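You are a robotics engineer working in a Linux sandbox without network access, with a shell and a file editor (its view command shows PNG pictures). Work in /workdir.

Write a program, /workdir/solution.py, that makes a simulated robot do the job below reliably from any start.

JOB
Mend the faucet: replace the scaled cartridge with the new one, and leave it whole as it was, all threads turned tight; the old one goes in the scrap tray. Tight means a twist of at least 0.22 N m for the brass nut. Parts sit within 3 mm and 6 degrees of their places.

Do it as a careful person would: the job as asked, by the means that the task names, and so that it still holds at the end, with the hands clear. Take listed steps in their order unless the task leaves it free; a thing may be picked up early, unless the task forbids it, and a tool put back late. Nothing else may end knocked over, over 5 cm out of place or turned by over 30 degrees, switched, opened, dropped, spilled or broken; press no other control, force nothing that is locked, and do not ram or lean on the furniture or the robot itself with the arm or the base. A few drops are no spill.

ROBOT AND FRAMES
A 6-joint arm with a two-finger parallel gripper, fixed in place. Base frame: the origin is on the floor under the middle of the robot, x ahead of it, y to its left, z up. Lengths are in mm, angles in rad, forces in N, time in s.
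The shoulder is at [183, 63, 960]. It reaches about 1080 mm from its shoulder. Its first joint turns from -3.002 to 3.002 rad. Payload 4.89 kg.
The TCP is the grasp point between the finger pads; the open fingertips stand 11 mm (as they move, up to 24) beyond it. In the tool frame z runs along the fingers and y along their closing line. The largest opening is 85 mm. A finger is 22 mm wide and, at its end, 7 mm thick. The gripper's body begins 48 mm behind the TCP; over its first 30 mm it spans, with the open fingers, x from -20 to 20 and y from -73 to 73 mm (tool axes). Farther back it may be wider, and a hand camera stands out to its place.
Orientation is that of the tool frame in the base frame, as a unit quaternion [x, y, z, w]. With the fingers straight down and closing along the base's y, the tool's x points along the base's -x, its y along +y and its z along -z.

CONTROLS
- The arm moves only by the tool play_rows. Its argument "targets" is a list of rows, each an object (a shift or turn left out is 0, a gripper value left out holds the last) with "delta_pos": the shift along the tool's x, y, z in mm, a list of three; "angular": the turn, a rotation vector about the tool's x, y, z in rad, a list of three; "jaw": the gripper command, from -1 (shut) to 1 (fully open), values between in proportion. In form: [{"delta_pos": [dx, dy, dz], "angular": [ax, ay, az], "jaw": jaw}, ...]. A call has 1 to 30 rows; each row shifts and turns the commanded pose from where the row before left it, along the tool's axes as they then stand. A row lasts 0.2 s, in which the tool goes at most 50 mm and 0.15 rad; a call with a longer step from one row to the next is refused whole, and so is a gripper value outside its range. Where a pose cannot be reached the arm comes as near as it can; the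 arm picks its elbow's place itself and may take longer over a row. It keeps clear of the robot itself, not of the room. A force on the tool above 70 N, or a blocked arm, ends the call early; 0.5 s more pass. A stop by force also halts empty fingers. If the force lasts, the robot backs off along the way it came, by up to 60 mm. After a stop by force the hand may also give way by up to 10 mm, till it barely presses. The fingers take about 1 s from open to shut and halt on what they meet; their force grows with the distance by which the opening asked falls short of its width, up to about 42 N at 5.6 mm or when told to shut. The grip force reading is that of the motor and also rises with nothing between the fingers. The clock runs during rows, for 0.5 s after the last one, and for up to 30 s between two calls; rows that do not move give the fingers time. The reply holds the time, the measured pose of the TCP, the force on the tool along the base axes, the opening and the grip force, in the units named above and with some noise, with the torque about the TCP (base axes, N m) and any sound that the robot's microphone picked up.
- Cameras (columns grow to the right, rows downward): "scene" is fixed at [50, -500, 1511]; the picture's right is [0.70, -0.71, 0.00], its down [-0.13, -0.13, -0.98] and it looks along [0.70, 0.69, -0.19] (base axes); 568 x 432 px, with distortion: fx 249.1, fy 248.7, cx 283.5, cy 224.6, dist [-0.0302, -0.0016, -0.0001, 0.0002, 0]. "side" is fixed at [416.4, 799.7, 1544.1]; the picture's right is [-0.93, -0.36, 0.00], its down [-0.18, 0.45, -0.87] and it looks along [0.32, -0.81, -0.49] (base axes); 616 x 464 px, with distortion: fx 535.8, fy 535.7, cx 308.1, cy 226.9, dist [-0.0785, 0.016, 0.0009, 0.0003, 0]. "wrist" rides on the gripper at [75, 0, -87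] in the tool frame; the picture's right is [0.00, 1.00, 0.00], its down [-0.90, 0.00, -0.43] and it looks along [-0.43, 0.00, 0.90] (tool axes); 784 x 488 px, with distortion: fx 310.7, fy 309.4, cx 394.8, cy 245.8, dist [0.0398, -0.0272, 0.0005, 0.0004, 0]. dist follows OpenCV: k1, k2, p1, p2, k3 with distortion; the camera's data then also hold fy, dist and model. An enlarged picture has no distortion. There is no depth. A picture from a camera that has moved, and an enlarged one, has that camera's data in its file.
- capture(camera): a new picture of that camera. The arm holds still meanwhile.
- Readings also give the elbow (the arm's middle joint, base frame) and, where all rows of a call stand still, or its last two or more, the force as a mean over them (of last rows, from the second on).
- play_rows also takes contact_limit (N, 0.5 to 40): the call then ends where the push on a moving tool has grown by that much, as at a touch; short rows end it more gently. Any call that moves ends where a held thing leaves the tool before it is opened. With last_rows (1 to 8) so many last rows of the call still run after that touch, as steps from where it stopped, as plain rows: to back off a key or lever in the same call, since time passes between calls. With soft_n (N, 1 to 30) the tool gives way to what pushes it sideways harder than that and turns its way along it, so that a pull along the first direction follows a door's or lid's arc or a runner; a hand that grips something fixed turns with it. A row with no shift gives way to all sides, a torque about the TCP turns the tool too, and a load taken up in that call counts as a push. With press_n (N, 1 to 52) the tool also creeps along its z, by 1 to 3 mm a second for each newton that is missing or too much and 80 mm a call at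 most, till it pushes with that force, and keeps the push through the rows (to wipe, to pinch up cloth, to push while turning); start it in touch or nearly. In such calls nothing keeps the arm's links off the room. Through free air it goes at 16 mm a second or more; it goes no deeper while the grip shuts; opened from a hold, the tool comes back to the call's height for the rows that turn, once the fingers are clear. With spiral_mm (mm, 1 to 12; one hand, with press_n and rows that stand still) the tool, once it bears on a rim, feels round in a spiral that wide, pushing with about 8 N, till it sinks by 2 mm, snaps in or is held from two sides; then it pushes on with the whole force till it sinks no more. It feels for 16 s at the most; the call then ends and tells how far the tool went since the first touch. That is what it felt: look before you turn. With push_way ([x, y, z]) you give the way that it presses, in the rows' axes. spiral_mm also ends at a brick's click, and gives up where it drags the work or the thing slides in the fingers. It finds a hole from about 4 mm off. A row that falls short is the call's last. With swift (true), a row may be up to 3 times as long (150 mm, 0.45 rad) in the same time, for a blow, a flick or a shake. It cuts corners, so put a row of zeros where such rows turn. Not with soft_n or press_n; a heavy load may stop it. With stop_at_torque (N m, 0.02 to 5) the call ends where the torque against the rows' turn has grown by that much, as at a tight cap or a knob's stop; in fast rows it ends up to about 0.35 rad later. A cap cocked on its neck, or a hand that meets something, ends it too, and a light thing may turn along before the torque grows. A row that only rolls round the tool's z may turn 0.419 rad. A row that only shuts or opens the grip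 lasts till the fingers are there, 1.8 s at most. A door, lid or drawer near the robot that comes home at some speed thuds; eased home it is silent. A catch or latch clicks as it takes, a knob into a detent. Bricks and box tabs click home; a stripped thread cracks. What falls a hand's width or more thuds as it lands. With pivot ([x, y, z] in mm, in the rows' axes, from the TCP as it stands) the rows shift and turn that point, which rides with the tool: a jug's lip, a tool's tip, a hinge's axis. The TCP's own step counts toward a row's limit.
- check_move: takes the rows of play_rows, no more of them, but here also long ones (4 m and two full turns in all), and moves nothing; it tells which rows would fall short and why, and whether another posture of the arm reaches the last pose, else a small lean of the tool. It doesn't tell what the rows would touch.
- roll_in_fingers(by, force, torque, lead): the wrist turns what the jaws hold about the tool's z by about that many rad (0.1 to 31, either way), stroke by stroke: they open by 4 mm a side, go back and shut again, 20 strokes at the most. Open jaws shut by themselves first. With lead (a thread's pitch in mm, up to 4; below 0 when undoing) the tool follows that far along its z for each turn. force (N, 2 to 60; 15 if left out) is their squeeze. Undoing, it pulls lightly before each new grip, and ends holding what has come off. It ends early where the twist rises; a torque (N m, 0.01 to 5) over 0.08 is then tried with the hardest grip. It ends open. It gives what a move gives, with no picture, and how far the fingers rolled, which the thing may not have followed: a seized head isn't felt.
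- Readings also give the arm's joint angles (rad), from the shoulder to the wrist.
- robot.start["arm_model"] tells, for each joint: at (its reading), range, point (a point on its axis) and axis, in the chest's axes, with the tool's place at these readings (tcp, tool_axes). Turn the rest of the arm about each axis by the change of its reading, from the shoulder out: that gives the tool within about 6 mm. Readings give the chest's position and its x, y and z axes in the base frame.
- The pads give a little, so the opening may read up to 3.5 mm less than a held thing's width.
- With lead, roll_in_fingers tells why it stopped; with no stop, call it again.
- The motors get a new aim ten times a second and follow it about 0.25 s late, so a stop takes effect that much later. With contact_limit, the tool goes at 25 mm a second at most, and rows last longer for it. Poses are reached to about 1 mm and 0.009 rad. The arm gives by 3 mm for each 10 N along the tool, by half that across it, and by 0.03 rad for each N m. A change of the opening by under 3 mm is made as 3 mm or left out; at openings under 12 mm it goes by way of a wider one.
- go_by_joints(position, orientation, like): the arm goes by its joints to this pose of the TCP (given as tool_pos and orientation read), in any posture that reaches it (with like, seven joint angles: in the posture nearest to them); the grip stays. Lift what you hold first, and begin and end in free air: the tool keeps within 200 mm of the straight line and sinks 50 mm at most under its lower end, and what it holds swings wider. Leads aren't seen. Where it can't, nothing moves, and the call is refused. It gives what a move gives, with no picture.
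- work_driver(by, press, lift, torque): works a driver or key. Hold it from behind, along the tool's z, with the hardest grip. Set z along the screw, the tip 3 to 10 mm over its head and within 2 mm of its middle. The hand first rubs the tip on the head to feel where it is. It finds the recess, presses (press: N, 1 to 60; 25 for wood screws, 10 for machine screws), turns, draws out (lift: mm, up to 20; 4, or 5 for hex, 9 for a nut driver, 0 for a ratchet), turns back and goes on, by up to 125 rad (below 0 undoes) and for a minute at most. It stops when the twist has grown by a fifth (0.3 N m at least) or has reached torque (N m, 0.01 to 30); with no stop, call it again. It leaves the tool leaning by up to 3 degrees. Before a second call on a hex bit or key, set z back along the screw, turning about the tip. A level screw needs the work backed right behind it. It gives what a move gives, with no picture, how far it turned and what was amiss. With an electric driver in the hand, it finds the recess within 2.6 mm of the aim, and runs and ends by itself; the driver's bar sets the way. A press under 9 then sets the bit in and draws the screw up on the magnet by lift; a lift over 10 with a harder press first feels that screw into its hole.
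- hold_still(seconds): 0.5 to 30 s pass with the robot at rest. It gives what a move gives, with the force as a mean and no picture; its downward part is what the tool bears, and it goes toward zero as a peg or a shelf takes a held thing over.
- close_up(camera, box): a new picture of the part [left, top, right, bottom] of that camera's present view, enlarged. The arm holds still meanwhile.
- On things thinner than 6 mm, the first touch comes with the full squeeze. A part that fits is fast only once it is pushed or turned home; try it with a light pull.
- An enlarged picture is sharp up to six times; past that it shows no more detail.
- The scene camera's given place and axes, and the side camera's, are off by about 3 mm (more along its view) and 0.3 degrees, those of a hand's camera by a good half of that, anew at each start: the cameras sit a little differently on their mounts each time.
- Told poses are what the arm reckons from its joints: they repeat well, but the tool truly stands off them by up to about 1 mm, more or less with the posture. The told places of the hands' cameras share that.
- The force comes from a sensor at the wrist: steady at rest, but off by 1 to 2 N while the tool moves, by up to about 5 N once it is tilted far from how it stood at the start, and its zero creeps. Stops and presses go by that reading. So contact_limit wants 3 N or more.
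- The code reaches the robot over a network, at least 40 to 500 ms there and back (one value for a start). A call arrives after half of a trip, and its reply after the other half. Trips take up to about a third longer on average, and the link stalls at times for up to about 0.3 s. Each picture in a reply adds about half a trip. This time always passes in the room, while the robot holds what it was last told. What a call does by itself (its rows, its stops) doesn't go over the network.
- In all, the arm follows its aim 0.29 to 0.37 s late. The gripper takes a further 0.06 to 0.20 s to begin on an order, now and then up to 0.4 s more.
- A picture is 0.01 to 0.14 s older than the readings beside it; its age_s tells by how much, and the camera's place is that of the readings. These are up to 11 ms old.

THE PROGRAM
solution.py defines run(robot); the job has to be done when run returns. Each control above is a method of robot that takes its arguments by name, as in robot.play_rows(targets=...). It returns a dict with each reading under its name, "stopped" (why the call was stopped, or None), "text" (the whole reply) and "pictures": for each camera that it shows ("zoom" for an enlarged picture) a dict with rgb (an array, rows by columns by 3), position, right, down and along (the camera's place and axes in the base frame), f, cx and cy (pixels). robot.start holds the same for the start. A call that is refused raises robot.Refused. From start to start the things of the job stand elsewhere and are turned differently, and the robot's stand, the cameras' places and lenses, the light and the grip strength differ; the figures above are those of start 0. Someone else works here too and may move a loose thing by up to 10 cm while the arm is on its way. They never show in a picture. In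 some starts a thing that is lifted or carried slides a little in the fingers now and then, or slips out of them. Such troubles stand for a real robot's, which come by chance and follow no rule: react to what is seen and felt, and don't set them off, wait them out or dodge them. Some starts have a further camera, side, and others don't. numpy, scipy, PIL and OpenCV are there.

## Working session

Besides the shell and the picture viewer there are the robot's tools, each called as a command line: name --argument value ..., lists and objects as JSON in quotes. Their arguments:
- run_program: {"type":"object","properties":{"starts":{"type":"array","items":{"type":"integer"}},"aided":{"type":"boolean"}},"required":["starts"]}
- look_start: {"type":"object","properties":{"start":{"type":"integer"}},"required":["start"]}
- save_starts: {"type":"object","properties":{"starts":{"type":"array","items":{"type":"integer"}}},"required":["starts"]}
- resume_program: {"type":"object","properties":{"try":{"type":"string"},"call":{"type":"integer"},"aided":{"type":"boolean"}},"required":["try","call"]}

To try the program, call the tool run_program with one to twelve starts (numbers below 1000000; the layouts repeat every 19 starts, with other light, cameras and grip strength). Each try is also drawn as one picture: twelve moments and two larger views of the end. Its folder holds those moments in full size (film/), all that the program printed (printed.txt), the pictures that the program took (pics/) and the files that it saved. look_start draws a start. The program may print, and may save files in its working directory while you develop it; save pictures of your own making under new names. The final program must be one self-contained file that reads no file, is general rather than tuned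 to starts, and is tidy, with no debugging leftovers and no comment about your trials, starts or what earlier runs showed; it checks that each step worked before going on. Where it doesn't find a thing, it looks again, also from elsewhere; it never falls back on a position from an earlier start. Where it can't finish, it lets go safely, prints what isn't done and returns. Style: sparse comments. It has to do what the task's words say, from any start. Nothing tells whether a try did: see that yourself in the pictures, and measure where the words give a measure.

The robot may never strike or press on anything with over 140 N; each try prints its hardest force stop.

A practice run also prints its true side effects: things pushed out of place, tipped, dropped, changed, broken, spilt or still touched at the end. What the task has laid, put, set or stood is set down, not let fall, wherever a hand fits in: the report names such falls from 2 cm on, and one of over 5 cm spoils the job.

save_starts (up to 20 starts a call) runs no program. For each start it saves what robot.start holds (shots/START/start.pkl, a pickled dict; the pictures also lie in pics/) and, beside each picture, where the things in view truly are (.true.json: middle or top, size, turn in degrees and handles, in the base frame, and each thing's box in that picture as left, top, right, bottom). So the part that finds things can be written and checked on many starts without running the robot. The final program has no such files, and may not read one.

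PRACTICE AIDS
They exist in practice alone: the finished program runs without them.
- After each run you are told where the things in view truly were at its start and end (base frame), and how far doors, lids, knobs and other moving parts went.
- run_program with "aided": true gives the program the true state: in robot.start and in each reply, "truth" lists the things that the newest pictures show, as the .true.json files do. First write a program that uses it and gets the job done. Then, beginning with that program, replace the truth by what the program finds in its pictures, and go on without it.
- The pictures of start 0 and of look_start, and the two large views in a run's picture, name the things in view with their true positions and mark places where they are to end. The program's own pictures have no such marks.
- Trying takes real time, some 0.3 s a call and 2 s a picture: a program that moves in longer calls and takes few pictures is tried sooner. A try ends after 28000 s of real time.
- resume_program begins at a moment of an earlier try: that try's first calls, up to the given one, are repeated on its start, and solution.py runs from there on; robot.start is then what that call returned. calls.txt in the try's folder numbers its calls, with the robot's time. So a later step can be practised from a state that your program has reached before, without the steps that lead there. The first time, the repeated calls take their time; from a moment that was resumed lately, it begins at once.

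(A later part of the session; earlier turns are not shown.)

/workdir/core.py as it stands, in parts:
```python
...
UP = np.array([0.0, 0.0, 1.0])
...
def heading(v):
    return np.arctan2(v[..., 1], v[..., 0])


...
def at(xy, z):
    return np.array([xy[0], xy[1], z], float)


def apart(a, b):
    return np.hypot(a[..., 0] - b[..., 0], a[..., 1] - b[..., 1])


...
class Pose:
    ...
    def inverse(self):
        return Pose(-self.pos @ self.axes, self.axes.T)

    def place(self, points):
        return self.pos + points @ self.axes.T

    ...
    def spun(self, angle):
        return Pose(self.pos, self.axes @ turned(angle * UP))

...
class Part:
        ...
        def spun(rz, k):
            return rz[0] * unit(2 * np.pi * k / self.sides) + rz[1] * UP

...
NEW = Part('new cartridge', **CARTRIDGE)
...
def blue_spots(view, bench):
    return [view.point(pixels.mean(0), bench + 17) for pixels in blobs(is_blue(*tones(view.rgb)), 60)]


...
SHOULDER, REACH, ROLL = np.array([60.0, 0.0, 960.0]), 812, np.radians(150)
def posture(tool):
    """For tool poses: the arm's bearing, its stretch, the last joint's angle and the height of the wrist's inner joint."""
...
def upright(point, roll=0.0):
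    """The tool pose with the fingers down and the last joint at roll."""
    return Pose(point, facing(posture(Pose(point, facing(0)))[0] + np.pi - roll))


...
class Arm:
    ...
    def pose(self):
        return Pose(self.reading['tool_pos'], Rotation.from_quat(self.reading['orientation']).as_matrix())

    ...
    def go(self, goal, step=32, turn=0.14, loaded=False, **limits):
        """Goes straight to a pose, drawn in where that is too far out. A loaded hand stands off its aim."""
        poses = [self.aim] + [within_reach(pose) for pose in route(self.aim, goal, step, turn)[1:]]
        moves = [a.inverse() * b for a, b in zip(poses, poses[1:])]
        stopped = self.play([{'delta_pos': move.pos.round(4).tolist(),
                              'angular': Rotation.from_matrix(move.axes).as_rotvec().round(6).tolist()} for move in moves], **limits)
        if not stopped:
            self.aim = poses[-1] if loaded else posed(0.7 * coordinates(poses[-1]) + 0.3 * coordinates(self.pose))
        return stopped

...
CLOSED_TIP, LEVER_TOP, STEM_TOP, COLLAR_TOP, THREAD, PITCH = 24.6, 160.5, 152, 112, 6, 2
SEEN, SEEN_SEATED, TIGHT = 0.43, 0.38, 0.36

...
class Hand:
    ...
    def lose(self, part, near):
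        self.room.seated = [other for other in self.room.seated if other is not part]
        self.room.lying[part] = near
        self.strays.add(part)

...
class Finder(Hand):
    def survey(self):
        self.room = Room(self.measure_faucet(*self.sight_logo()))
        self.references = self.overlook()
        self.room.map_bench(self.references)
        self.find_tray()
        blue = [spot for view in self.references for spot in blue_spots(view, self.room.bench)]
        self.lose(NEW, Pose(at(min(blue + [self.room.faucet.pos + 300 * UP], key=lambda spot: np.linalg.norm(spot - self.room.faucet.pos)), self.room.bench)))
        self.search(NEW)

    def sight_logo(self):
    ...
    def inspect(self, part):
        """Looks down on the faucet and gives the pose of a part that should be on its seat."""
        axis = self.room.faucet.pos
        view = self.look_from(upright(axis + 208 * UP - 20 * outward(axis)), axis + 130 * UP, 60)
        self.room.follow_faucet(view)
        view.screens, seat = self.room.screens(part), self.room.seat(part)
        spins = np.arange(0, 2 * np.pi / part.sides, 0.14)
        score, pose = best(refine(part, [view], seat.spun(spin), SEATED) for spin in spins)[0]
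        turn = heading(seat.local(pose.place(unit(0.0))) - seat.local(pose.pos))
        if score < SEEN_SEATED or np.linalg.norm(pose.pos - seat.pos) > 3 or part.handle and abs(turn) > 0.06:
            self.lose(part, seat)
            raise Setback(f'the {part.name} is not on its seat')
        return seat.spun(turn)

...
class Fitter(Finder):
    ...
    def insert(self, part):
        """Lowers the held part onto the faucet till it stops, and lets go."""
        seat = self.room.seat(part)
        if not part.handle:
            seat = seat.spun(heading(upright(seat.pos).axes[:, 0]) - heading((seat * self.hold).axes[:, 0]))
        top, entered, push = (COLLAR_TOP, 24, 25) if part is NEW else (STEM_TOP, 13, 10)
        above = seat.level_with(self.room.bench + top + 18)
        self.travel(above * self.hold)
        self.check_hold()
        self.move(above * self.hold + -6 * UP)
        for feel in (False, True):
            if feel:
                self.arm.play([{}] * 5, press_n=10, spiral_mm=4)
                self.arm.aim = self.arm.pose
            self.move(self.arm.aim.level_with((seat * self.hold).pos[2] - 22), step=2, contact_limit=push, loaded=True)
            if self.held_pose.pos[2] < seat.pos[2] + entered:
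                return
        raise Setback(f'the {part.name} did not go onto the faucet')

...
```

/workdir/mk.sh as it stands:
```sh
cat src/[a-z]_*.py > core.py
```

```bash
cd /workdir && grep -rh "stopped in row" runs/*/printed.txt runs/*/log.txt 2>/dev/null | sed 's/.*stopped in row [0-9]*//' | cut -c1-200 | sort | uniq -c | sort -rn | head -20; sed -n 175,235p aided1.py
```

```text
     76 : the force on the tool changed by as much as was asked; the commanded po']
     26 : the force on the tool changed by as much as was asked; the commanded pos']
     22 : the force on the tool changed by as much as was asked; the commanded pose now lies on the row's line, as far along as the tool got"]
     22 : the force on the tool changed by as much as was asked; the commanded pose now lies on the row's line, as far along as the tool got
      9 : the torque grew by the amount asked; the commanded pose is now the measu']
      9 : the force on the tool changed by as much as was ask']
      5 : the held thing left the tool; the commanded pose is now the measured one
      5 : the force on the tool changed by as much as was aske']
      4 : the held thing left the tool; the commanded pose is now the measured one']
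      1 : the torque grew by the amount asked; the commanded ']
      1 : the held thing left the tool; the commanded pose is now the measured one None [([814.0, 364.0, 933.0], 4.0, 56)]
      1 : the held thing left the tool; the commanded pose is now the measured on']
      1 : it sank and bears again, or is held from two sides; the commanded pose is now the measured one']
      1 : it sank and bears again, or is held from two sides; the commanded pose is now the measured one
    check(n,a.go(at(F,1040+GRIP[n]),step=10)); hand(n,'up')
    park(n,spots[n],a.mid(spots[n]))
    n='brass nut'
    travel(F,1060,dy); a.shot('on:'+n,at(F,995),45)
    flat=lambda: np.radians(a.truth['brass nut']['yaw']+15)
    y=m-2.62+wrap(flat()-m+2.62,np.pi/6); S=np.radians(300)
    a.go(at(F,976+GRIP[n]),y,step=15,jaw=60)
    z=976+GRIP[n]; done=0
    for k in range(7):
        a.jaw(0)
        if k==0:
            a.go(at(F,z+2.5+S/np.pi),y+S,free=False,tag='undo',still=2)
        else: a.go(at(F,z+2.5+S/np.pi),y+S,free=False,tag='undo',still=2)
        r=a.go(at(F,z+6+S/np.pi),step=2,still=3,free=False,tag='tug')
        a.shot('undo',a.pos,50)
        if a.pos[2]>z+S/np.pi+4: break
        z+=S/np.pi
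        a.go(at(F,z),free=False); a.jaw(58); a.roll(S)
    a.jaw(WIDE[n]-4)
    check(n,a.go(at(F,1040+GRIP[n]),step=10)); hand(n,'up')
    park(n,spots[n],a.mid(spots[n]))
    n='scaled cartridge'
    T=at(a.truth['scrap tray']['centre'],884)
    travel(F,1065,dy); a.shot('on:'+n,at(F,995),45)
    a.go(at(F,958+GRIP[n]),step=15,jaw=46); a.jaw(0); hand(n,'grip')
    print('OUT',a.go(a.aim[:3]+10*UP,step=2,still=3,free=False,tag='pull')['wrist_force'])
    a.jaw(WIDE[n]-3.5); check(n,a.go(at(F,1012+GRIP[n]),step=10)); hand(n,'up')
    check(n,travel(T,1012+GRIP[n],a.mid(T),step=30)); a.shot('tray')
    print('TRAY',at(a.truth['scrap tray']['centre'],884)-T); T=at(a.truth['scrap tray']['centre'],884)
    park(n,T,a.mid(T),884)
    n='new cartridge'
    travel(F,1060,dy); a.shot('seat',at(F,985),40)
    pick(n,lambda:a.mid(foot(n)))
    check(n,travel(F,1003+GRIP[n],dy,step=30)); 
    check(n,a.go(at(F,995+GRIP[n]),step=4)); hand(n,'over'); a.jaw(0)
    print('INS',a.go(at(F,970+GRIP[n]),step=2,free=False,still=3,tag='ins')['wrist_force'])
    a.go(at(F,935+GRIP[n]),step=2,free=False,contact_limit=25,tag='ins')
    hand(n,'in')
    a.jaw(46); a.go(at(F,1065),step=15); a.jaw(0)
    a.go(at(F,1045),step=1.5,contact_limit=4,tag='touchstem')
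    a.go(at(F,1065),jaw=85,still=3);a.shot('on:'+n,at(F,995),45)
    n='brass nut'
    pick(n,flat)
    y=m+2.62
    check(n,travel(F,1040+GRIP[n],y,step=30)); check(n,a.go(at(F,1036+GRIP[n]),step=4)); hand(n,'over')
    a.go(at(F,975+GRIP[n]),step=3,contact_limit=6,tag='nut on'); hand(n,'in'); a.jaw(58); a.go(at(F,foot(n)[2]+GRIP[n]),step=5); a.jaw(0)
    z=a.pos[2]; tot=0
    for k in range(3):
        if k: a.jaw(58); a.roll(-S); a.go(at(F,z)); a.jaw(0)
        z-=S/np.pi
        r=a.go(at(F,z-2*(k==0)),y-S,free=False,stop_at_torque=0.4,tag='screw',still=2); tot+=y-a.state()[3]
    a.jaw(58); a.roll(-S); a.go(at(F,z)); a.jaw(0)
    a.go(at(F,z-0.7),y-2.2,free=False,stop_at_torque=0.4,tag='screw',still=2)
    r=a.go(at(F,z-1.3),y-4,turn=0.03,free=False,stop_at_torque=0.3,tag='tight')
    print('TOTAL',tot+y-a.state()[3]); a.play([{}]*3,'still'); tz=[]
    for i in range(25):
        q=[a.go(yaw=a.aim[3]-0.025,free=False,still=1,tag='step')['torque'][2]]+[a.play([{}],'still')['torque'][2] for _ in range(2)]
        tz.append(q)
        if np.median(q)>0.42: break
    print('TIGHT',tz,tot+y-a.state()[3])
    a.jaw(70); a.go(at(F,1060),step=20,jaw=85); a.shot('on:'+n,at(F,995),45)
```

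```bash
cd /workdir && python3 - <<'E'
import re
def sub(f,a,b):
    s=open(f).read(); assert s.count(a)==1,(f,a,s.count(a)); open(f,'w').write(s.replace(a,b))
sub('src/d_arm.py',"""        if not stopped:
            self.aim = poses[-1] if loaded""","""        if stopped and "row's line" in stopped:
            way = poses[-1].pos - poses[0].pos
            self.aim = poses[0] + way * (way @ (self.pose.pos - poses[0].pos)) / (way @ way)
        elif not stopped:
            self.aim = poses[-1] if loaded""")
sub('src/f_job.py',"axis + 130 * UP, 60)","self.room.seat(part).place(part.middle), 60 if part.handle else 48)")
sub('src/f_job.py',"""        if not part.handle:
            seat = seat.spun(heading(upright(seat.pos).axes[:, 0]) - heading((seat * self.hold).axes[:, 0]))
""","""        roll = posture(seat * self.hold)[2]
        if abs(roll) > ROLL and not part.handle:
            seat = seat.spun(roll)
""")
sub('src/f_job.py',"""        blue = [spot for view in self.references for spot in blue_spots(view, self.room.bench)]
        self.lose(NEW, Pose(at(min(blue + [self.room.faucet.pos + 300 * UP], key=lambda spot: np.linalg.norm(spot - self.room.faucet.pos)), self.room.bench)))
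""","""        blue = [spot for view in self.references for spot in blue_spots(view, self.room.bench)]
        nearest = min(blue, key=lambda spot: apart(spot, self.room.faucet.pos), default=self.room.faucet.pos)
        self.lose(NEW, Pose(at(nearest, self.room.bench)))
""")
sub('src/f_job.py',"SEEN, SEEN_SEATED, TIGHT = 0.43, 0.38, 0.36","SEEN, SEEN_SEATED, TIGHT = 0.43, 0.35, 0.36")
E
sh mk.sh; python3 -c "
from core import *
t=upright(np.array([800.,0,1000]),1.0); print(posture(t)[2]); s=Pose([800.,0,980]); h=s.inverse()*t
print(posture(s.spun(1.0)*h)[2])"; cat solution.py
```

```text
1.0000000000000004
3.608224830031759e-16
import sys; sys.path.insert(0,'/workdir')
from harness import run
```

run_program --starts '[1,2,3,4,5,6,7,8,9,10,11,12]' --aided true

```text
start 1: the program ran to its end; ended at 634 s after 315 calls; force stops 0; side effects: none; picture: runs/024_start1/film.png
truly, at the start (base frame, mm): new cartridge middle [810.0, -197.0, 917.0], turned 142.0 degrees; faucet dome middle [765.0, -70.0, 990.0], turned -90.0 degrees; faucet lever middle [765.0, -36.0, 1034.0], turned -90.0 degrees; scrap tray top [750.0, 245.0, 884.0], turned 0.0 degrees
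truly, at the end (base frame, mm): new cartridge middle [764.0, -70.0, 995.0], turned -131.0 degrees; faucet dome middle [763.0, -70.0, 990.0], turned -91.0 degrees; faucet lever middle [764.0, -36.0, 1034.0], turned -91.0 degrees; scaled cartridge middle [771.0, 246.0, 921.0], turned -89.0 degrees; scrap tray top [750.0, 245.0, 884.0], turned 0.0 degrees; kitchen faucet middle [765.0, -5.0, 942.0], turned -91.0 degrees
truly, parts that move: charged battery gauge button slides from 0 (shut) to 2 (open) mm: -0 at the start, -0 to -0 on the way, -0 at the end; left cleat screw slides from 0 (shut) to 22 (open) mm: 0 at the start, 0 to 0 on the way, 0 at the end; left batten screw slides from 0 (shut) to 22 (open) mm: 22 at the start, 22 to 22 on the way, 22 at the end; middle cleat screw slides from 0 (shut) to 22 (open) mm: 0 at the start, 0 to 0 on the way, 0 at the end; glue gun trigger slides from 0 (shut) to 12 (open) mm: -0 at the start, -0 to -0 on the way, -0 at the end; impact driver chuck turns from 0 (shut) to 360 (open) degrees: 0 at the start, 0 to 0 on the way, 0 at the end; glue gun switch turns from -25 (shut) to 25 (open) degrees: -25 at the start, -25 to -25 on the way, -25 at the end; glue gun battery gauge button slides from 0 (shut) to 2 (open) mm: -0 at the start, -0 to -0 on the way, -0 at the end
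The faucet is mended.

start 2: the program ran to its end; ended at 563 s after 300 calls; force stops 0; side effects: none; picture: runs/024_start2/film.png
truly, at the start (base frame, mm): new cartridge middle [756.0, 399.0, 917.0], turned -156.0 degrees; faucet dome middle [661.0, 492.0, 990.0], turned -45.0 degrees; faucet lever middle [637.0, 515.0, 1034.0], turned -45.0 degrees; scrap tray top [428.0, 704.0, 884.0], turned 45.0 degrees; vice screw bar middle [39.0, 675.0, 926.0], turned to -0.0 degrees (shut 0.0, open 200.0); vice jaw middle [91.0, 728.0, 950.0], slid to -0.0 (shut 0.0, open 80.0)
truly, at the end (base frame, mm): new cartridge middle [661.0, 491.0, 995.0], turned -21.0 degrees; faucet dome middle [661.0, 491.0, 990.0], turned -46.0 degrees; faucet lever middle [637.0, 515.0, 1034.0], turned -45.0 degrees; scaled cartridge middle [442.0, 720.0, 921.0], turned -30.0 degrees; scrap tray top [428.0, 704.0, 884.0], turned 45.0 degrees
truly, parts that move: vice screw bar turns from 0 (shut) to 200 (open) degrees: -0 at the start, -0 to -0 on the way, -0 at the end; vice jaw slides from 0 (shut) to 80 (open) mm: -0 at the start, -0 to -0 on the way, -0 at the end; left batten screw slides from 0 (shut) to 22 (open) mm: 22 at the start, 22 to 22 on the way, 22 at the end; charged battery gauge button slides from 0 (shut) to 2 (open) mm: -0 at the start, -0 to -0 on the way, -0 at the end; left cleat screw slides from 0 (shut) to 22 (open) mm: 0 at the start, 0 to 0 on the way, 0 at the end; glue gun trigger slides from 0 (shut) to 12 (open) mm: -0 at the start, -0 to -0 on the way, -0 at the end; impact driver chuck turns from 0 (shut) to 360 (open) degrees: 0 at the start, 0 to 0 on the way, 0 at the end; middle cleat screw slides from 0 (shut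) to 22 (open) mm: 0 at the start, 0 to 0 on the way, 0 at the end
The faucet is mended.

start 3: the program ran to its end; ended at 594 s after 307 calls; force stops 0; side effects: none; picture: runs/024_start3/film.png
truly, at the start (base frame, mm): new cartridge middle [721.0, 461.0, 917.0], turned -66.0 degrees; faucet dome middle [590.0, 492.0, 990.0], turned -45.0 degrees; faucet lever middle [566.0, 515.0, 1034.0], turned -45.0 degrees; scrap tray top [357.0, 704.0, 884.0], turned 45.0 degrees
truly, at the end (base frame, mm): new cartridge middle [590.0, 491.0, 995.0], turned 69.0 degrees; faucet dome middle [591.0, 491.0, 990.0], turned -51.0 degrees; faucet lever middle [566.0, 515.0, 1034.0], turned -45.0 degrees; scaled cartridge middle [364.0, 711.0, 921.0], turned -21.0 degrees; scrap tray top [357.0, 704.0, 884.0], turned 45.0 degrees; kitchen faucet middle [544.0, 537.0, 942.0], turned -45.0 degrees
truly, parts that move: vice jaw slides from 0 (shut) to 80 (open) mm: -0 at the start, -0 to -0 on the way, -0 at the end; vice screw bar turns from 0 (shut) to 200 (open) degrees: -0 at the start, -0 to -0 on the way, -0 at the end; charged battery gauge button slides from 0 (shut) to 2 (open) mm: -0 at the start, -0 to -0 on the way, -0 at the end; left batten screw slides from 0 (shut) to 22 (open) mm: 22 at the start, 22 to 22 on the way, 22 at the end; glue gun trigger slides from 0 (shut) to 12 (open) mm: -0 at the start, -0 to -0 on the way, -0 at the end; left cleat screw slides from 0 (shut) to 22 (open) mm: 0 at the start, 0 to 0 on the way, 0 at the end; middle cleat screw slides from 0 (shut) to 22 (open) mm: 0 at the start, 0 to 0 on the way, 0 at the end; right cleat screw slides from 0 (shut) to 22 (open) mm: 0 at the start, 0 to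 0 on the way, 0 at the end
Trying again: the brass nut slipped out of the fingers
The faucet is mended.

start 4: the program ran to its end; ended at 572 s after 295 calls; force stops 0; side effects: none; picture: runs/024_start4/film.png
truly, at the start (base frame, mm): new cartridge middle [812.0, 423.0, 917.0], turned 167.0 degrees; faucet dome middle [696.0, 527.0, 990.0], turned -45.0 degrees; faucet lever middle [673.0, 551.0, 1034.0], turned -45.0 degrees; scaled cartridge middle [696.0, 527.0, 995.0], turned -45.0 degrees; scrap tray top [463.0, 739.0, 884.0], turned 45.0 degrees
truly, at the end (base frame, mm): new cartridge middle [697.0, 528.0, 995.0], turned -58.0 degrees; faucet dome middle [697.0, 528.0, 990.0], turned -44.0 degrees; faucet lever middle [673.0, 551.0, 1034.0], turned -46.0 degrees; scaled cartridge middle [449.0, 725.0, 921.0], turned -31.0 degrees; scrap tray top [463.0, 739.0, 884.0], turned 45.0 degrees
truly, parts that move: charged battery gauge button slides from 0 (shut) to 2 (open) mm: -0 at the start, -0 to -0 on the way, -0 at the end; left batten screw slides from 0 (shut) to 22 (open) mm: 22 at the start, 22 to 22 on the way, 22 at the end; glue gun trigger slides from 0 (shut) to 12 (open) mm: -0 at the start, -0 to -0 on the way, -0 at the end; glue gun switch turns from -25 (shut) to 25 (open) degrees: -25 at the start, -25 to -25 on the way, -25 at the end; vice jaw slides from 0 (shut) to 80 (open) mm: -0 at the start, -0 to -0 on the way, -0 at the end; vice screw bar turns from 0 (shut) to 200 (open) degrees: -0 at the start, -0 to -0 on the way, -0 at the end; middle cleat screw slides from 0 (shut) to 22 (open) mm: 0 at the start, 0 to 0 on the way, 0 at the end; right cleat screw slides from 0 (shut) to 22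 (open) mm: 0 at the start, 0 to 0 on the way, 0 at the end
The faucet is mended.

start 5: the program ran to its end; ended at 596 s after 300 calls; force stops 0; side effects: none; picture: runs/024_start5/film.png
truly, at the start (base frame, mm): new cartridge middle [414.0, -635.0, 917.0], turned 127.0 degrees; faucet dome middle [456.0, -484.0, 990.0], turned -135.0 degrees; faucet lever middle [480.0, -460.0, 1034.0], turned -135.0 degrees; scaled cartridge middle [456.0, -484.0, 995.0], turned -135.0 degrees; scrap tray top [668.0, -251.0, 884.0], turned -45.0 degrees
truly, at the end (base frame, mm): new cartridge middle [456.0, -485.0, 995.0], turned 171.0 degrees; faucet dome middle [456.0, -485.0, 990.0], turned -94.0 degrees; faucet lever middle [480.0, -461.0, 1034.0], turned -135.0 degrees; scaled cartridge middle [684.0, -265.0, 921.0], turned -120.0 degrees; scrap tray top [668.0, -251.0, 884.0], turned -45.0 degrees; kitchen faucet middle [502.0, -438.0, 942.0], turned -135.0 degrees
truly, parts that move: vice jaw slides from 0 (shut) to 80 (open) mm: -0 at the start, -0 to -0 on the way, -0 at the end; left batten screw slides from 0 (shut) to 22 (open) mm: 22 at the start, 22 to 22 on the way, 22 at the end; charged battery gauge button slides from 0 (shut) to 2 (open) mm: -0 at the start, -0 to -0 on the way, -0 at the end; left cleat screw slides from 0 (shut) to 22 (open) mm: 0 at the start, 0 to 0 on the way, 0 at the end; middle cleat screw slides from 0 (shut) to 22 (open) mm: 0 at the start, 0 to 0 on the way, 0 at the end; glue gun trigger slides from 0 (shut) to 12 (open) mm: -0 at the start, -0 to -0 on the way, -0 at the end; glue gun switch turns from -25 (shut) to 25 (open) degrees: -25 at the start, -25 to -25 on the way, -25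 at the end; glue gun battery gauge button slides from 0 (shut) to 2 (open) mm: -0 at the start, -0 to -0 on the way, -0 at the end
Trying again: the dome slipped out of the fingers
The faucet is mended.

start 6: the program ran to its end; ended at 588 s after 292 calls; force stops 0; side effects: none; picture: runs/024_start6/film.png
truly, at the start (base frame, mm): new cartridge middle [448.0, 384.0, 917.0], turned 134.0 degrees; faucet dome middle [520.0, 492.0, 990.0], turned -45.0 degrees; faucet lever middle [496.0, 515.0, 1034.0], turned -45.0 degrees; scaled cartridge middle [520.0, 492.0, 995.0], turned -45.0 degrees; scrap tray top [286.0, 704.0, 884.0], turned 45.0 degrees
truly, at the end (base frame, mm): new cartridge middle [520.0, 491.0, 995.0], turned -92.0 degrees; faucet dome middle [520.0, 491.0, 990.0], turned -45.0 degrees; faucet lever middle [496.0, 515.0, 1034.0], turned -46.0 degrees; scaled cartridge middle [300.0, 718.0, 921.0], turned -30.0 degrees; scrap tray top [286.0, 704.0, 884.0], turned 45.0 degrees; kitchen faucet middle [474.0, 537.0, 942.0], turned -45.0 degrees
truly, parts that move: vice jaw slides from 0 (shut) to 80 (open) mm: -0 at the start, -0 to -0 on the way, -0 at the end; vice screw bar turns from 0 (shut) to 200 (open) degrees: -0 at the start, -0 to -0 on the way, -0 at the end; left batten screw slides from 0 (shut) to 22 (open) mm: 22 at the start, 22 to 22 on the way, 22 at the end; charged battery gauge button slides from 0 (shut) to 2 (open) mm: -0 at the start, -0 to -0 on the way, -0 at the end; glue gun trigger slides from 0 (shut) to 12 (open) mm: -0 at the start, -0 to -0 on the way, -0 at the end; impact driver chuck turns from 0 (shut) to 360 (open) degrees: 0 at the start, 0 to 0 on the way, 0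 at the end; cordless drill chuck turns from 0 (shut) to 360 (open) degrees: 0 at the start, 0 to 0 on the way, 0 at the end; impact driver trigger slides from 0 (shut) to 7 (open) mm: -0 at the start, -0 to -0 on the way, -0 at the end
The faucet is mended.

start 7: the program ran to its end; ended at 604 s after 298 calls; force stops 0; side effects: none; picture: runs/024_start7/film.png
truly, at the start (base frame, mm): new cartridge middle [683.0, 452.0, 917.0], turned -159.0 degrees; faucet dome middle [555.0, 527.0, 990.0], turned -45.0 degrees; faucet lever middle [531.0, 551.0, 1034.0], turned -45.0 degrees; scaled cartridge middle [555.0, 527.0, 995.0], turned -45.0 degrees; scrap tray top [322.0, 739.0, 884.0], turned 45.0 degrees
truly, at the end (base frame, mm): new cartridge middle [555.0, 526.0, 995.0], turned -23.0 degrees; faucet dome middle [555.0, 526.0, 990.0], turned -45.0 degrees; faucet lever middle [530.0, 550.0, 1034.0], turned -45.0 degrees; scaled cartridge middle [335.0, 754.0, 921.0], turned -36.0 degrees; scrap tray top [322.0, 739.0, 884.0], turned 45.0 degrees; kitchen faucet middle [509.0, 572.0, 942.0], turned -46.0 degrees
truly, parts that move: left batten screw slides from 0 (shut) to 22 (open) mm: 22 at the start, 22 to 22 on the way, 22 at the end; left cleat screw slides from 0 (shut) to 22 (open) mm: 0 at the start, 0 to 0 on the way, 0 at the end; charged battery gauge button slides from 0 (shut) to 2 (open) mm: -0 at the start, -0 to -0 on the way, -0 at the end; glue gun trigger slides from 0 (shut) to 12 (open) mm: -0 at the start, -0 to -0 on the way, -0 at the end; impact driver chuck turns from 0 (shut) to 360 (open) degrees: 0 at the start, 0 to 0 on the way, 0 at the end; impact driver trigger slides from 0 (shut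) to 7 (open) mm: -0 at the start, -0 to -0 on the way, -0 at the end; cordless drill chuck turns from 0 (shut) to 360 (open) degrees: 0 at the start, 0 to 0 on the way, 0 at the end; middle cleat screw slides from 0 (shut) to 22 (open) mm: 0 at the start, 0 to 0 on the way, 0 at the end
The faucet is mended.

start 8: the program ran to its end; ended at 707 s after 357 calls; force stops 0; side effects: none; picture: runs/024_start8/film.png
truly, at the start (base frame, mm): new cartridge middle [354.0, -549.0, 917.0], turned -68.0 degrees; faucet dome middle [491.0, -449.0, 990.0], turned -135.0 degrees; faucet lever middle [515.0, -425.0, 1034.0], turned -135.0 degrees; scrap tray top [704.0, -216.0, 884.0], turned -45.0 degrees
truly, at the end (base frame, mm): new cartridge middle [491.0, -449.0, 995.0], turned -24.0 degrees; faucet dome middle [491.0, -448.0, 990.0], turned -136.0 degrees; faucet lever middle [515.0, -425.0, 1031.0], turned -135.0 degrees; scaled cartridge middle [712.0, -222.0, 921.0], turned -125.0 degrees; scrap tray top [704.0, -216.0, 884.0], turned -45.0 degrees; kitchen faucet middle [537.0, -403.0, 942.0], turned -135.0 degrees
truly, parts that move: charged battery gauge button slides from 0 (shut) to 2 (open) mm: -0 at the start, -0 to -0 on the way, -0 at the end; left batten screw slides from 0 (shut) to 22 (open) mm: 22 at the start, 22 to 22 on the way, 22 at the end; glue gun trigger slides from 0 (shut) to 12 (open) mm: -0 at the start, -0 to -0 on the way, -0 at the end; right cleat screw slides from 0 (shut) to 22 (open) mm: 0 at the start, 0 to 0 on the way, 0 at the end; impact driver chuck turns from 0 (shut) to 360 (open) degrees: 0 at the start, 0 to 0 on the way, 0 at the end; middle cleat screw slides from 0 (shut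) to 22 (open) mm: 0 at the start, 0 to 0 on the way, 0 at the end; left cleat screw slides from 0 (shut) to 22 (open) mm: 0 at the start, 0 to 0 on the way, 0 at the end; glue gun switch turns from -25 (shut) to 25 (open) degrees: -25 at the start, -25 to -25 on the way, -25 at the end
Trying again: the lever slipped out of the fingers
The faucet is mended.

start 9: the program ran to its end; ended at 828 s after 466 calls; force stops 0; side effects: none; picture: runs/024_start9/film.png
truly, at the start (base frame, mm): new cartridge middle [795.0, 464.0, 917.0], turned -53.0 degrees; faucet dome middle [661.0, 562.0, 990.0], turned -45.0 degrees; faucet lever middle [637.0, 586.0, 1034.0], turned -45.0 degrees; scaled cartridge middle [661.0, 562.0, 995.0], turned -45.0 degrees; scrap tray top [428.0, 774.0, 884.0], turned 45.0 degrees
truly, at the end (base frame, mm): new cartridge middle [662.0, 563.0, 995.0], turned 82.0 degrees; faucet dome middle [871.0, 292.0, 896.0], turned -121.0 degrees; brass nut middle [567.0, 489.0, 903.0], turned -45.0 degrees; faucet lever middle [768.0, 355.0, 898.0], turned -30.0 degrees; scaled cartridge middle [414.0, 759.0, 921.0], turned -31.0 degrees; scrap tray top [428.0, 774.0, 884.0], turned 45.0 degrees; kitchen faucet middle [615.0, 608.0, 942.0], turned -45.0 degrees; toe kick panel middle [757.0, 728.0, 888.0], turned -45.0 degrees; scrap tray middle [428.0, 774.0, 894.0], turned 45.0 degrees; glue block middle [608.0, 891.0, 897.0], turned -40.0 degrees; charged battery gauge button middle [779.0, 843.0, 895.0], slid to -0.0 (shut 0.0, open 2.0); left batten screw middle [908.0, 554.0, 910.0], slid to 22.0 (shut 0.0, open 22.0); charged battery middle [811.0, 896.0, 906.0], turned -138.0 degrees; salvaged batten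 middle [983.0, 474.0, 899.0], turned -47.0 degrees
truly, parts that move: charged battery gauge button slides from 0 (shut) to 2 (open) mm: -0 at the start, -0 to -0 on the way, -0 at the end; left cleat screw slides from 0 (shut) to 22 (open) mm: 0 at the start, 0 to 0 on the way, 0 at the end; left batten screw slides from 0 (shut) to 22 (open) mm: 22 at the start, 22 to 22 on the way, 22 at the end; middle cleat screw slides from 0 (shut) to 22 (open) mm: 0 at the start, 0 to 0 on the way, 0 at the end; glue gun trigger slides from 0 (shut) to 12 (open) mm: -0 at the start, -0 to -0 on the way, -0 at the end; impact driver chuck turns from 0 (shut) to 360 (open) degrees: 0 at the start, 0 to 0 on the way, 0 at the end; glue gun switch turns from -25 (shut) to 25 (open) degrees: -25 at the start, -25 to -25 on the way, -25 at the end; vice jaw slides from 0 (shut) to 80 (open) mm: -0 at the start, -0 to -0 on the way, -0 at the end
Trying again: the brass nut is no longer where it was
Trying again: the brass nut slipped out of the fingers
Trying again: the brass nut is not upright yet
Trying again: the brass nut is not upright yet
Trying again: the brass nut slipped out of the fingers
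Traceback (most recent call last):
  File "/workdir/harness.py", line 72, in run
    try: (main or core.run)(Spy(robot))
         ~~~~~~~~~~~~~~~~~~^^^^^^^^^^^^
  File "/workdir/core.py", line 1120, in run
    fitter.attempt(*steps[0][1:])
    ~~~~~~~~~~~~~~^^^^^^^^^^^^^^^
  File "/workdir/core.py", line 1106, in attempt
    return step(*part)
  File "/workdir/harness.py", line 47, in g
    try: r=f(*a,**k)
           ~^^^^^^^^
  File "/workdir/core.py", line 1075, in fit
    self.pick(part, for_fitting=True)
    ~~~~~~~~~^^^^^^^^^^^^^^^^^^^^^^^^
  File "/workdir/harness.py", line 47, in g
    try: r=f(*a,**k)
           ~^^^^^^^^
  File "/workdir/core.py", line 919, in pick
    self.search(part)
    ~~~~~~~~~~~^^^^^^
  File "/workdir/harness.py", line 47, in g
    try: r=f(*a,**k)
           ~^^^^^^^^
  File "/workdir/core.py", line 906, in search
    pose = self.examine(part, spot, across)
  File "/workdir/harness.py", line 47, in g
    try: r=f(*a,**k)
           ~^^^^^^^^
  File "/workdir/core.py", line 882, in examine
    score, pose = locate(part, views, spot, {spot[2], *room.level(spot + square(45, 15))})
                  ~~~~~~^^^^^^^^^^^^^^^^^^^^^^^^^^^^^^^^^^^^^^^^^^^^^^^^^^^^^^^^^^^^^^^^^^
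  File "/workdir/harness.py", line 47, in g
    try: r=f(*a,**k)
           ~^^^^^^^^
  File "/workdir/core.py", line 355, in locate
    resting += [scan(part, views, pose + (level - spot[2]) * ray, square(4, 2)) for level in levels]
                ~~~~^^^^^^^^^^^^^^^^^^^^^^^^^^^^^^^^^^^^^^^^^^^^^^^^^^^^^^^^^^^
  File "/workdir/core.py", line 320, in scan
    points, normals = part.outline(view, pose)
                      ~~~~~~~~~~~~^^^^^^^^^^^^
  File "/workdir/core.py", line 183, in outline
    keep = length > 0.4 * length.max()
                          ~~~~~~~~~~^^
ValueError: zero-size array to reduction operation maximum which has no identity

start 10: the program ran to its end; ended at 620 s after 304 calls; force stops 0; side effects: none; picture: runs/024_start10/film.png
truly, at the start (base frame, mm): new cartridge middle [738.0, 473.0, 917.0], turned -90.0 degrees; faucet dome middle [626.0, 527.0, 990.0], turned -45.0 degrees; faucet lever middle [602.0, 551.0, 1034.0], turned -45.0 degrees; scaled cartridge middle [626.0, 527.0, 995.0], turned -45.0 degrees; scrap tray top [392.0, 739.0, 884.0], turned 45.0 degrees
truly, at the end (base frame, mm): new cartridge middle [626.0, 527.0, 995.0], turned 45.0 degrees; faucet dome middle [626.0, 527.0, 990.0], turned -44.0 degrees; faucet lever middle [602.0, 550.0, 1034.0], turned -44.0 degrees; scaled cartridge middle [399.0, 746.0, 921.0], turned -30.0 degrees; scrap tray top [392.0, 739.0, 884.0], turned 45.0 degrees
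truly, parts that move: left batten screw slides from 0 (shut) to 22 (open) mm: 22 at the start, 22 to 22 on the way, 22 at the end; charged battery gauge button slides from 0 (shut) to 2 (open) mm: -0 at the start, -0 to -0 on the way, -0 at the end; impact driver chuck turns from 0 (shut) to 360 (open) degrees: 0 at the start, 0 to 0 on the way, 0 at the end; glue gun trigger slides from 0 (shut) to 12 (open) mm: -0 at the start, -0 to -0 on the way, -0 at the end; impact driver trigger slides from 0 (shut) to 7 (open) mm: -0 at the start, -0 to -0 on the way, -0 at the end; left cleat screw slides from 0 (shut) to 22 (open) mm: 0 at the start, 0 to 0 on the way, 0 at the end; middle cleat screw slides from 0 (shut) to 22 (open) mm: 0 at the start, 0 to 0 on the way, 0 at the end; vice jaw slides from 0 (shut) to 80 (open) mm: -0 at the start, -0 to -0 on the way, -0 at the end
The faucet is mended.

start 11: the program ran to its end; ended at 1236 s after 574 calls; force stops 0; side effects: none; picture: runs/024_start11/film.png
truly, at the start (base frame, mm): new cartridge middle [735.0, 373.0, 917.0], turned -155.0 degrees; faucet dome middle [626.0, 527.0, 990.0], turned -45.0 degrees; faucet lever middle [602.0, 551.0, 1034.0], turned -45.0 degrees; scaled cartridge middle [626.0, 527.0, 995.0], turned -45.0 degrees; scrap tray top [392.0, 739.0, 884.0], turned 45.0 degrees
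truly, at the end (base frame, mm): new cartridge middle [735.0, 373.0, 917.0], turned -155.0 degrees; faucet dome middle [626.0, 527.0, 990.0], turned -45.0 degrees; faucet lever middle [603.0, 548.0, 1011.0], turned -42.0 degrees; scaled cartridge middle [626.0, 527.0, 995.0], turned -45.0 degrees; scrap tray top [392.0, 739.0, 884.0], turned 45.0 degrees
truly, parts that move: left batten screw slides from 0 (shut) to 22 (open) mm: 22 at the start, 22 to 22 on the way, 22 at the end; charged battery gauge button slides from 0 (shut) to 2 (open) mm: -0 at the start, -0 to -0 on the way, -0 at the end; left cleat screw slides from 0 (shut) to 22 (open) mm: 0 at the start, 0 to 0 on the way, 0 at the end; middle cleat screw slides from 0 (shut) to 22 (open) mm: 0 at the start, 0 to 0 on the way, 0 at the end; glue gun trigger slides from 0 (shut) to 12 (open) mm: -0 at the start, -0 to -0 on the way, -0 at the end; flat battery gauge button slides from 0 (shut) to 2 (open) mm: -0 at the start, -0 to -0 on the way, -0 at the end; right cleat screw slides from 0 (shut) to 22 (open) mm: 0 at the start, 0 to 0 on the way, 0 at the end; impact driver chuck turns from 0 (shut) to 360 (open) degrees: 0 at the start, 0 to 0 on the way, 0 at the end
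Trying again: the fingers did not close on the lever as they should
Giving up: the lever was not found. Not done: take off the lever, take off the dome, take off the brass nut, put the scaled cartridge in the scrap tray, fit the new cartridge, fit the brass nut, fit the dome, fit the lever.

start 12: the program ran to its end; ended at 571 s after 294 calls; force stops 0; side effects: none; picture: runs/024_start12/film.png
truly, at the start (base frame, mm): new cartridge middle [630.0, -286.0, 917.0], turned -93.0 degrees; faucet dome middle [665.0, -70.0, 990.0], turned -90.0 degrees; faucet lever middle [665.0, -37.0, 1034.0], turned -90.0 degrees; scrap tray top [650.0, 245.0, 884.0], turned 0.0 degrees; kitchen faucet middle [665.0, -5.0, 942.0], turned -90.0 degrees; scrap tray middle [650.0, 245.0, 894.0], turned 0.0 degrees
truly, at the end (base frame, mm): new cartridge middle [665.0, -70.0, 995.0], turned -5.0 degrees; faucet dome middle [665.0, -70.0, 990.0], turned -88.0 degrees; faucet lever middle [666.0, -37.0, 1034.0], turned -92.0 degrees; scaled cartridge middle [672.0, 247.0, 921.0], turned -89.0 degrees; scrap tray top [650.0, 245.0, 884.0], turned 0.0 degrees; kitchen faucet middle [665.0, -5.0, 942.0], turned -90.0 degrees
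truly, parts that move: charged battery gauge button slides from 0 (shut) to 2 (open) mm: -0 at the start, -0 to -0 on the way, -0 at the end; left cleat screw slides from 0 (shut) to 22 (open) mm: 0 at the start, 0 to 0 on the way, 0 at the end; left batten screw slides from 0 (shut) to 22 (open) mm: 22 at the start, 22 to 22 on the way, 22 at the end; middle cleat screw slides from 0 (shut) to 22 (open) mm: 0 at the start, 0 to 0 on the way, 0 at the end; glue gun trigger slides from 0 (shut) to 12 (open) mm: -0 at the start, -0 to -0 on the way, -0 at the end; right cleat screw slides from 0 (shut) to 22 (open) mm: 0 at the start, 0 to 0 on the way, 0 at the end; impact driver trigger slides from 0 (shut) to 7 (open) mm: -0 at the start, -0 to -0 on the way, -0 at the end; vice jaw slides from 0 (shut) to 80 (open) mm: -0 at the start, -0 to -0 on the way, -0 at the end
The faucet is mended.
```

```bash
cd /workdir && cut -c1-190 runs/024_start8/log.txt | sed -n '/> fit lever/,$p' | grep -v "^ *#[0-9]* [0-9]*r  t" | head -90
```

```text
 > fit lever
   > pick lever
     > choose_hold lever <[ 346.9 -652.   907.4] tilt 174 yaw 13.8> True
     < choose_hold <[ -0.  -12.4  -8.2] tilt 45 yaw -90.0> 16.1s
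     > confirm lever
       #285 picture 40
         fit (0.54, <[ 346.8 -650.5  907.2] tilt 174 yaw 12.6>) expected 
     < confirm True 0.1s
     #287 10r {'contact_limit': 7} t=579.1 p=[343.5, -638.4, 914.3] F=[-0.9, 0.3, 0.4] Tz=0.07 op=51.9 gf=0.1 j6=0.054 
     #289 12r {'contact_limit': 15} t=584.3 p=[330.8, -601.4, 953.8] F=[-0.9, 0.0, -0.6] Tz=0.06 op=40.0 gf=19.2 j6=0.049 
          TRUE faucet lever [370.0, -608.0, 932.0] yaw -166.0 tilt 174 [908.0, 956.0]
   > put_down [(656, 3)]
          TRUE faucet lever [369.0, -608.0, 999.0] yaw -166.0 tilt 174 [975.0, 1023.0]
          TRUE faucet lever [257.0, -640.0, 1006.0] yaw 120.0 tilt 90 [985.0, 1028.0]
          TRUE faucet lever [257.0, -640.0, 952.0] yaw 121.0 tilt 90 [931.0, 974.0]
     > check_hold
       #293 picture 41
         fit (0.53, <[ 224.1 -620.1  953.9] tilt 90 yaw -59.6>) expected <[ 224.7 -619.7  954.8] tilt 90 yaw -60.1>
          TRUE faucet lever [258.0, -640.0, 943.0] yaw 121.0 tilt 90 [922.0, 964.0]
     #295 25r {'contact_limit': 4} t=596.7 p=[217.6, -624.1, 915.2] F=[-1.8, 1.2, -0.8] Tz=-0.2 op=40.0 gf=18.8 j6=0.702 ['stopped in row 20: the force on the tool changed by as much as was 
          TRUE faucet lever [257.0, -640.0, 901.0] yaw 121.0 tilt 90 [880.0, 922.0]
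     > release
            TRUE faucet lever [257.0, -644.0, 895.0] yaw 118.0 tilt 90 [868.0, 923.0]
     > confirm lever
       #298 picture 42
         fit (0.34, <[ 224.7 -622.3  900.2] tilt 90 yaw -59.3>) expected 
     < confirm False 0.1s
   > pick lever
     > search lever
       > examine lever [ 224.7 -620.   880.2] 1.57
         #302 picture 43
         #304 picture 44
         < locate (0.54, <[ 224.8 -621.6  900.1] tilt 90 yaw -62.3>) 3.8s
       < examine <[ 224.8 -621.6  900.1] tilt 90 yaw -62.3> 3.8s
     > choose_hold lever <[ 224.8 -621.6  900.1] tilt 90 yaw -62.3> True
     < choose_hold <[ -0.  -16.9   6.9] tilt 105 yaw 90.0> 2.2s
     > confirm lever
       #308 picture 45
         fit (0.49, <[ 225.5 -621.5  899.9] tilt 90 yaw -63.0>) expected 
     < confirm True 0.1s
     #310 9r {'contact_limit': 7} t=622.8 p=[232.8, -620.0, 916.9] F=[-0.1, -0.5, 1.0] Tz=-0.03 op=52.4 gf=0.1 j6=1.262 
     #312 12r {'contact_limit': 15} t=628.0 p=[249.3, -621.5, 969.3] F=[-0.5, -0.6, -0.4] Tz=-0.05 op=40.0 gf=19.0 j6=1.29 
          TRUE faucet lever [273.0, -645.0, 948.0] yaw 117.0 tilt 90 [921.0, 975.0]
   > put_down [(656, 3)]
          TRUE faucet lever [273.0, -645.0, 989.0] yaw 117.0 tilt 90 [962.0, 1016.0]
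          TRUE faucet lever [267.0, -673.0, 1010.0] yaw 149.0 tilt 35 [983.0, 1037.0]
          TRUE faucet lever [267.0, -673.0, 960.0] yaw 149.0 tilt 35 [933.0, 988.0]
     > check_hold
       #316 picture 46
         fit (0.58, <[ 232.4 -663.   944.5] tilt 35 yaw -30.3>) expected <[ 232.  -664.   946.5] tilt 35 yaw -29.9>
          TRUE faucet lever [266.0, -673.0, 950.0] yaw 149.0 tilt 35 [923.0, 977.0]
     #318 25r {'contact_limit': 4} t=639.3 p=[227.3, -672.8, 907.8] F=[-1.8, 1.1, -1.4] Tz=-0.18 op=40.0 gf=18.9 j6=0.367 ['stopped in row 20: the force on the tool changed by as much as was
          TRUE faucet lever [267.0, -673.0, 907.0] yaw 149.0 tilt 33 [880.0, 934.0]
     > release
            TRUE faucet lever [273.0, -674.0, 898.0] yaw 149.0 tilt 43 [857.0, 939.0]
            TRUE faucet lever [263.0, -689.0, 898.0] yaw 163.0 tilt 0 [880.0, 917.0]
     > confirm lever
       #321 picture 47
         fit (0.11, <[ 224.9 -666.2  891.6] tilt 35 yaw -30.3>) expected 
     < confirm False 0.1s
   > pick lever
     > search lever
       > examine lever [ 232.3 -664.3  880.2] 1.57
         #325 picture 48
         #327 picture 49
         < locate (0.62, <[ 230. -678.  880.] tilt 0 yaw -16.8>) 3.2s
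       < examine <[ 230. -678.  880.] tilt 0 yaw -16.8> 3.2s
     > choose_hold lever <[ 230. -678.  880.] tilt 0 yaw -16.8> True
     < choose_hold <[ 0.   0.  25.5] tilt 180 yaw 180.0> 0.0s
     > confirm lever
       #331 picture 50
         fit (0.62, <[ 230.  -677.9  879.8] tilt 0 yaw -15.8>) expected 
     < confirm True 0.1s
     #333 10r {'contact_limit': 7} t=661.9 p=[229.8, -677.9, 905.9] F=[-0.8, 0.2, 0.7] Tz=0.0 op=52.4 gf=0.0 j6=-1.241 
     #335 11r {'contact_limit': 15} t=666.9 p=[229.7, -678.0, 961.2] F=[-0.8, 0.1, -1.2] Tz=-0.01 op=40.0 gf=19.0 j6=-1.241 
          TRUE faucet lever [263.0, -689.0, 954.0] yaw 163.0 tilt 0 [935.0, 972.0]
   > insert lever
          TRUE faucet lever [263.0, -689.0, 1069.0] yaw 163.0 tilt 0 [1050.0, 1087.0]
          TRUE faucet lever [516.0, -425.0, 1067.0] yaw -137.0 tilt 0 [1049.0, 1086.0]
     > check_hold
       #338 picture 51
         fit (0.49, <[ 491.3 -447.5 1048.5] tilt 0 yaw 44.2>) expected <[ 490.7 -448.2 1049.4] tilt 0 yaw 44.7>
          TRUE faucet lever [516.0, -425.0, 1062.0] yaw -137.0 tilt 0 [1043.0, 1080.0]
     #340 26r {'contact_limit': 10} t=677.1 p=[489.8, -449.2, 1042.5] F=[-1.8, -2.1, 0.8] Tz=-0.02 op=40.0 gf=19.5 j6=-1.799 ['stopped in row 18: the force on the tool changed by as much as 
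          TRUE faucet lever [516.0, -426.0, 1035.0] yaw -137.0 tilt 0 [1016.0, 1054.0]
   > release
          TRUE faucet lever [515.0, -425.0, 1035.0] yaw -135.0 tilt 0 [1017.0, 1054.0]
   > press_home lever
     #344 21r {'contact_limit': 4} t=686.2 p=[489.4, -447.4, 1066.5] F=[-0.7, 0.5, 0.9] Tz=0.0 op=0.0 gf=23.8 j6=-1.803 ['stopped in row 19: the force on the tool changed by as much as was a
          TRUE faucet lever [515.0, -425.0, 1031.0] yaw -135.0 tilt 5 [1008.0, 1054.0]
```

```bash
cd /workdir && cut -c1-190 runs/024_start11/log.txt | sed -n '/> remove lever/,$p' | head -70
```

```text
 > remove lever
   > pick lever
     > inspect lever
       #32 1r  t=62.5 p=[658.0, 419.2, 1109.5] F=[0.0, 0.4, -0.6] Tz=-0.03 op=85.2 gf=0.0 j6=0.007 
       #33 4r  t=64.4 p=[610.4, 513.6, 1109.3] F=[-0.2, -0.5, -0.3] Tz=-0.01 op=85.2 gf=0.0 j6=-0.003 
       #34 1r  t=65.7 p=[610.9, 513.3, 1088.2] F=[-0.5, 0.1, 0.0] Tz=0.0 op=85.2 gf=0.1 j6=-0.002 
       #35 picture 13
       < slab_motion <[ 0. -0.  0.] tilt 0 yaw -0.0> 0.0s
         fit (0.57, <[ 625.6  526.3 1014.9] tilt 0 yaw 135.4>) expected 
     < inspect <[ 625.4  526.5 1015.1] tilt 0 yaw 135.4> 0.4s
     > choose_hold lever <[ 625.4  526.5 1015.1] tilt 0 yaw 135.4> False
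     < choose_hold <[ 0.   0.  25.5] tilt 180 yaw 0.0> 0.0s
     #36 1r  t=68.4 p=[610.9, 513.3, 1088.4] F=[-0.5, -0.4, 0.1] Tz=0.0 op=52.0 gf=0.0 j6=-0.002 ['mean force: [-0.47, -0.05, 0.05]']
     #37 1r  t=69.8 p=[611.0, 512.6, 1119.0] F=[-0.3, 0.3, -0.8] Tz=-0.01 op=52.0 gf=0.2 j6=-0.002 
     #38 10r  t=72.9 p=[625.7, 526.8, 1119.1] F=[-0.6, -0.2, -0.2] Tz=0.0 op=52.0 gf=0.1 j6=1.354 
     #39 1r  t=74.2 p=[625.5, 526.8, 1095.9] F=[-0.1, 0.3, -0.4] Tz=0.02 op=52.0 gf=0.0 j6=1.353 
     #40 12r {'contact_limit': 7} t=77.6 p=[625.7, 526.9, 1040.5] F=[-0.1, -0.2, 0.6] Tz=0.02 op=52.0 gf=0.0 j6=1.353 
     > work_loose lever
       #41 1r  t=80.2 p=[625.7, 526.9, 1040.7] F=[-0.2, 0.0, 0.6] Tz=0.01 op=40.0 gf=44.1 j6=1.353 ['mean force: [-0.27, -0.06, 0.62]']
       #42 21r {'contact_limit': 40} t=85.5 p=[625.5, 526.6, 1082.0] F=[-0.2, 0.3, -1.3] Tz=0.0 op=35.5 gf=45.7 j6=1.353 ['heard: pop']
            TRUE faucet lever [601.0, 552.0, 1026.0] yaw -45.0 tilt 61 [970.0, 1082.0]
     #43 1r  t=87.5 p=[625.5, 526.7, 1082.1] F=[-0.3, 0.1, -0.8] Tz=0.01 op=37.2 gf=0.1 j6=1.353 ['mean force: [-0.02, 0.11, -0.75]']
          TRUE faucet lever [603.0, 548.0, 1011.0] yaw -42.0 tilt 72 [954.0, 1068.0]
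   ! pick Setback('the fingers did not close on the lever as they should')
 ! remove Setback('the fingers did not close on the lever as they should')
 > let_go
   > release
     #44 1r  t=89.0 p=[625.5, 526.7, 1082.1] F=[0.1, 0.3, -0.7] Tz=0.0 op=49.1 gf=0.1 j6=1.353 ['mean force: [-0.1, 0.11, -0.62]']
     #45 4r  t=90.8 p=[625.4, 526.6, 1137.5] F=[-0.4, 0.1, -0.2] Tz=-0.02 op=49.1 gf=0.0 j6=1.353 
 > remove lever
   > search lever
     > examine lever [ 625.4  526.5 1015.1] 1.57
       #46 9r  t=93.9 p=[650.4, 447.8, 1125.8] F=[-0.1, 0.7, -0.2] Tz=0.0 op=49.1 gf=0.0 j6=0.005 
       #47 1r  t=95.8 p=[650.4, 447.8, 1125.8] F=[-0.1, 0.2, -0.2] Tz=0.01 op=85.2 gf=0.1 j6=0.005 ['mean force: [-0.35, 0.25, -0.11]']
            TRUE brass nut [626.0, 527.0, 987.0] yaw -45.0 tilt 0 [976.0, 999.0]
       #48 picture 14
       #49 5r  t=98.6 p=[548.4, 557.8, 1125.4] F=[0.3, 0.2, 0.2] Tz=0.0 op=85.2 gf=0.0 j6=0.005 
       #50 picture 15
       < locate (0.35, <[626.9 530.9 918.6] tilt 0 yaw 135.1>) 5.9s
     > examine lever [625.4 526.5 918.6] 1.57
       #51 5r  t=107.4 p=[651.5, 447.6, 1121.6] F=[-0.8, 0.0, 0.1] Tz=0.0 op=85.2 gf=0.2 j6=0.0 
       #52 2r  t=108.9 p=[650.6, 448.0, 1085.7] F=[-0.2, 0.3, -0.3] Tz=-0.01 op=85.2 gf=0.0 j6=-0.002 
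       #53 picture 16
       #54 2r  t=111.1 p=[650.5, 447.9, 1121.0] F=[-0.1, -0.1, -0.9] Tz=-0.02 op=85.2 gf=0.1 j6=0.0 
       #55 5r  t=113.2 p=[548.8, 558.3, 1121.6] F=[0.3, 0.2, -0.9] Tz=0.02 op=85.2 gf=0.1 j6=0.002 
       #56 2r  t=114.7 p=[548.5, 557.8, 1085.3] F=[-0.4, 0.4, -0.1] Tz=-0.02 op=85.2 gf=0.1 j6=0.0 
       #57 picture 17
       < locate (0.32, <[616.6 541.3 918.6] tilt 0 yaw 133.2>) 5.1s
     #58 2r  t=122.3 p=[548.0, 557.5, 1119.7] F=[-0.8, 0.1, -1.0] Tz=-0.01 op=85.2 gf=0.0 j6=0.0 
     #59 12r  t=125.8 p=[522.7, 235.6, 1290.5] F=[-0.4, 0.2, -0.6] Tz=-0.01 op=85.2 gf=0.1 j6=-0.288 
     #60 picture 18
     #61 9r  t=129.3 p=[327.9, 446.3, 1289.5] F=[0.1, -0.1, -1.3] Tz=0.01 op=85.2 gf=0.0 j6=-0.288 
     #62 picture 19
     < changed_spots ([703.4 700.5 892.1], [694.4 655.5 892.1], [670.4 733.5 892.1], [721.4 742.5 892.1]) 0.1s
     < changed_spots ([778.4 628.5 892.1], [739.4 652.5 892.1], [778.4 583.5 892.1], [736.4 607.5 892.1]) 0.1s
     > examine lever [643.4 598.5 918.6] 1.57
       #63 13r  t=134.0 p=[672.9, 521.5, 1107.8] F=[-0.7, -0.2, -0.2] Tz=-0.01 op=85.2 gf=0.0 j6=-0.002 
       #64 1r  t=135.3 p=[672.9, 521.5, 1085.1] F=[-0.1, -0.1, 0.3] Tz=0.01 op=85.2 gf=0.1 j6=-0.003 
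       #65 picture 20
       #66 2r  t=137.5 p=[672.5, 521.4, 1121.2] F=[0.1, 0.2, -0.3] Tz=0.0 op=85.2 gf=0.0 j6=-0.002 
       #67 5r  t=139.6 p=[565.9, 626.5, 1121.5] F=[0.0, -0.3, -0.2] Tz=0.03 op=85.2 gf=0.0 j6=0.003 
       #68 2r  t=141.1 p=[565.2, 626.1, 1084.6] F=[-0.1, 0.6, 0.3] Tz=0.02 op=85.2 gf=0.1 j6=0.003 
       #69 picture 21
       < locate (0.21, <[623.6 563.3 938.6] tilt 90 yaw 120.5>) 5.4s
     > examine lever [676.4 613.5 880.1] 1.57
       #70 2r  t=148.7 p=[565.7, 626.5, 1117.3] F=[-0.2, -0.1, -0.2] Tz=-0.02 op=85.2 gf=0.1 j6=0.003 
       #71 6r  t=151.9 p=[688.9, 523.7, 1117.4] F=[-0.1, -0.2, -0.1] Tz=0.0 op=85.2 gf=0.1 j6=-0.003 
       #72 2r  t=153.4 p=[702.2, 534.1, 1084.8] F=[0.0, -0.2, -0.2] Tz=0.01 op=85.2 gf=0.0 j6=0.0 
       #73 picture 22
       #74 2r  t=155.7 p=[689.4, 523.5, 1117.6] F=[0.5, 0.0, 0.1] Tz=-0.01 op=85.2 gf=0.1 j6=-0.003 
```

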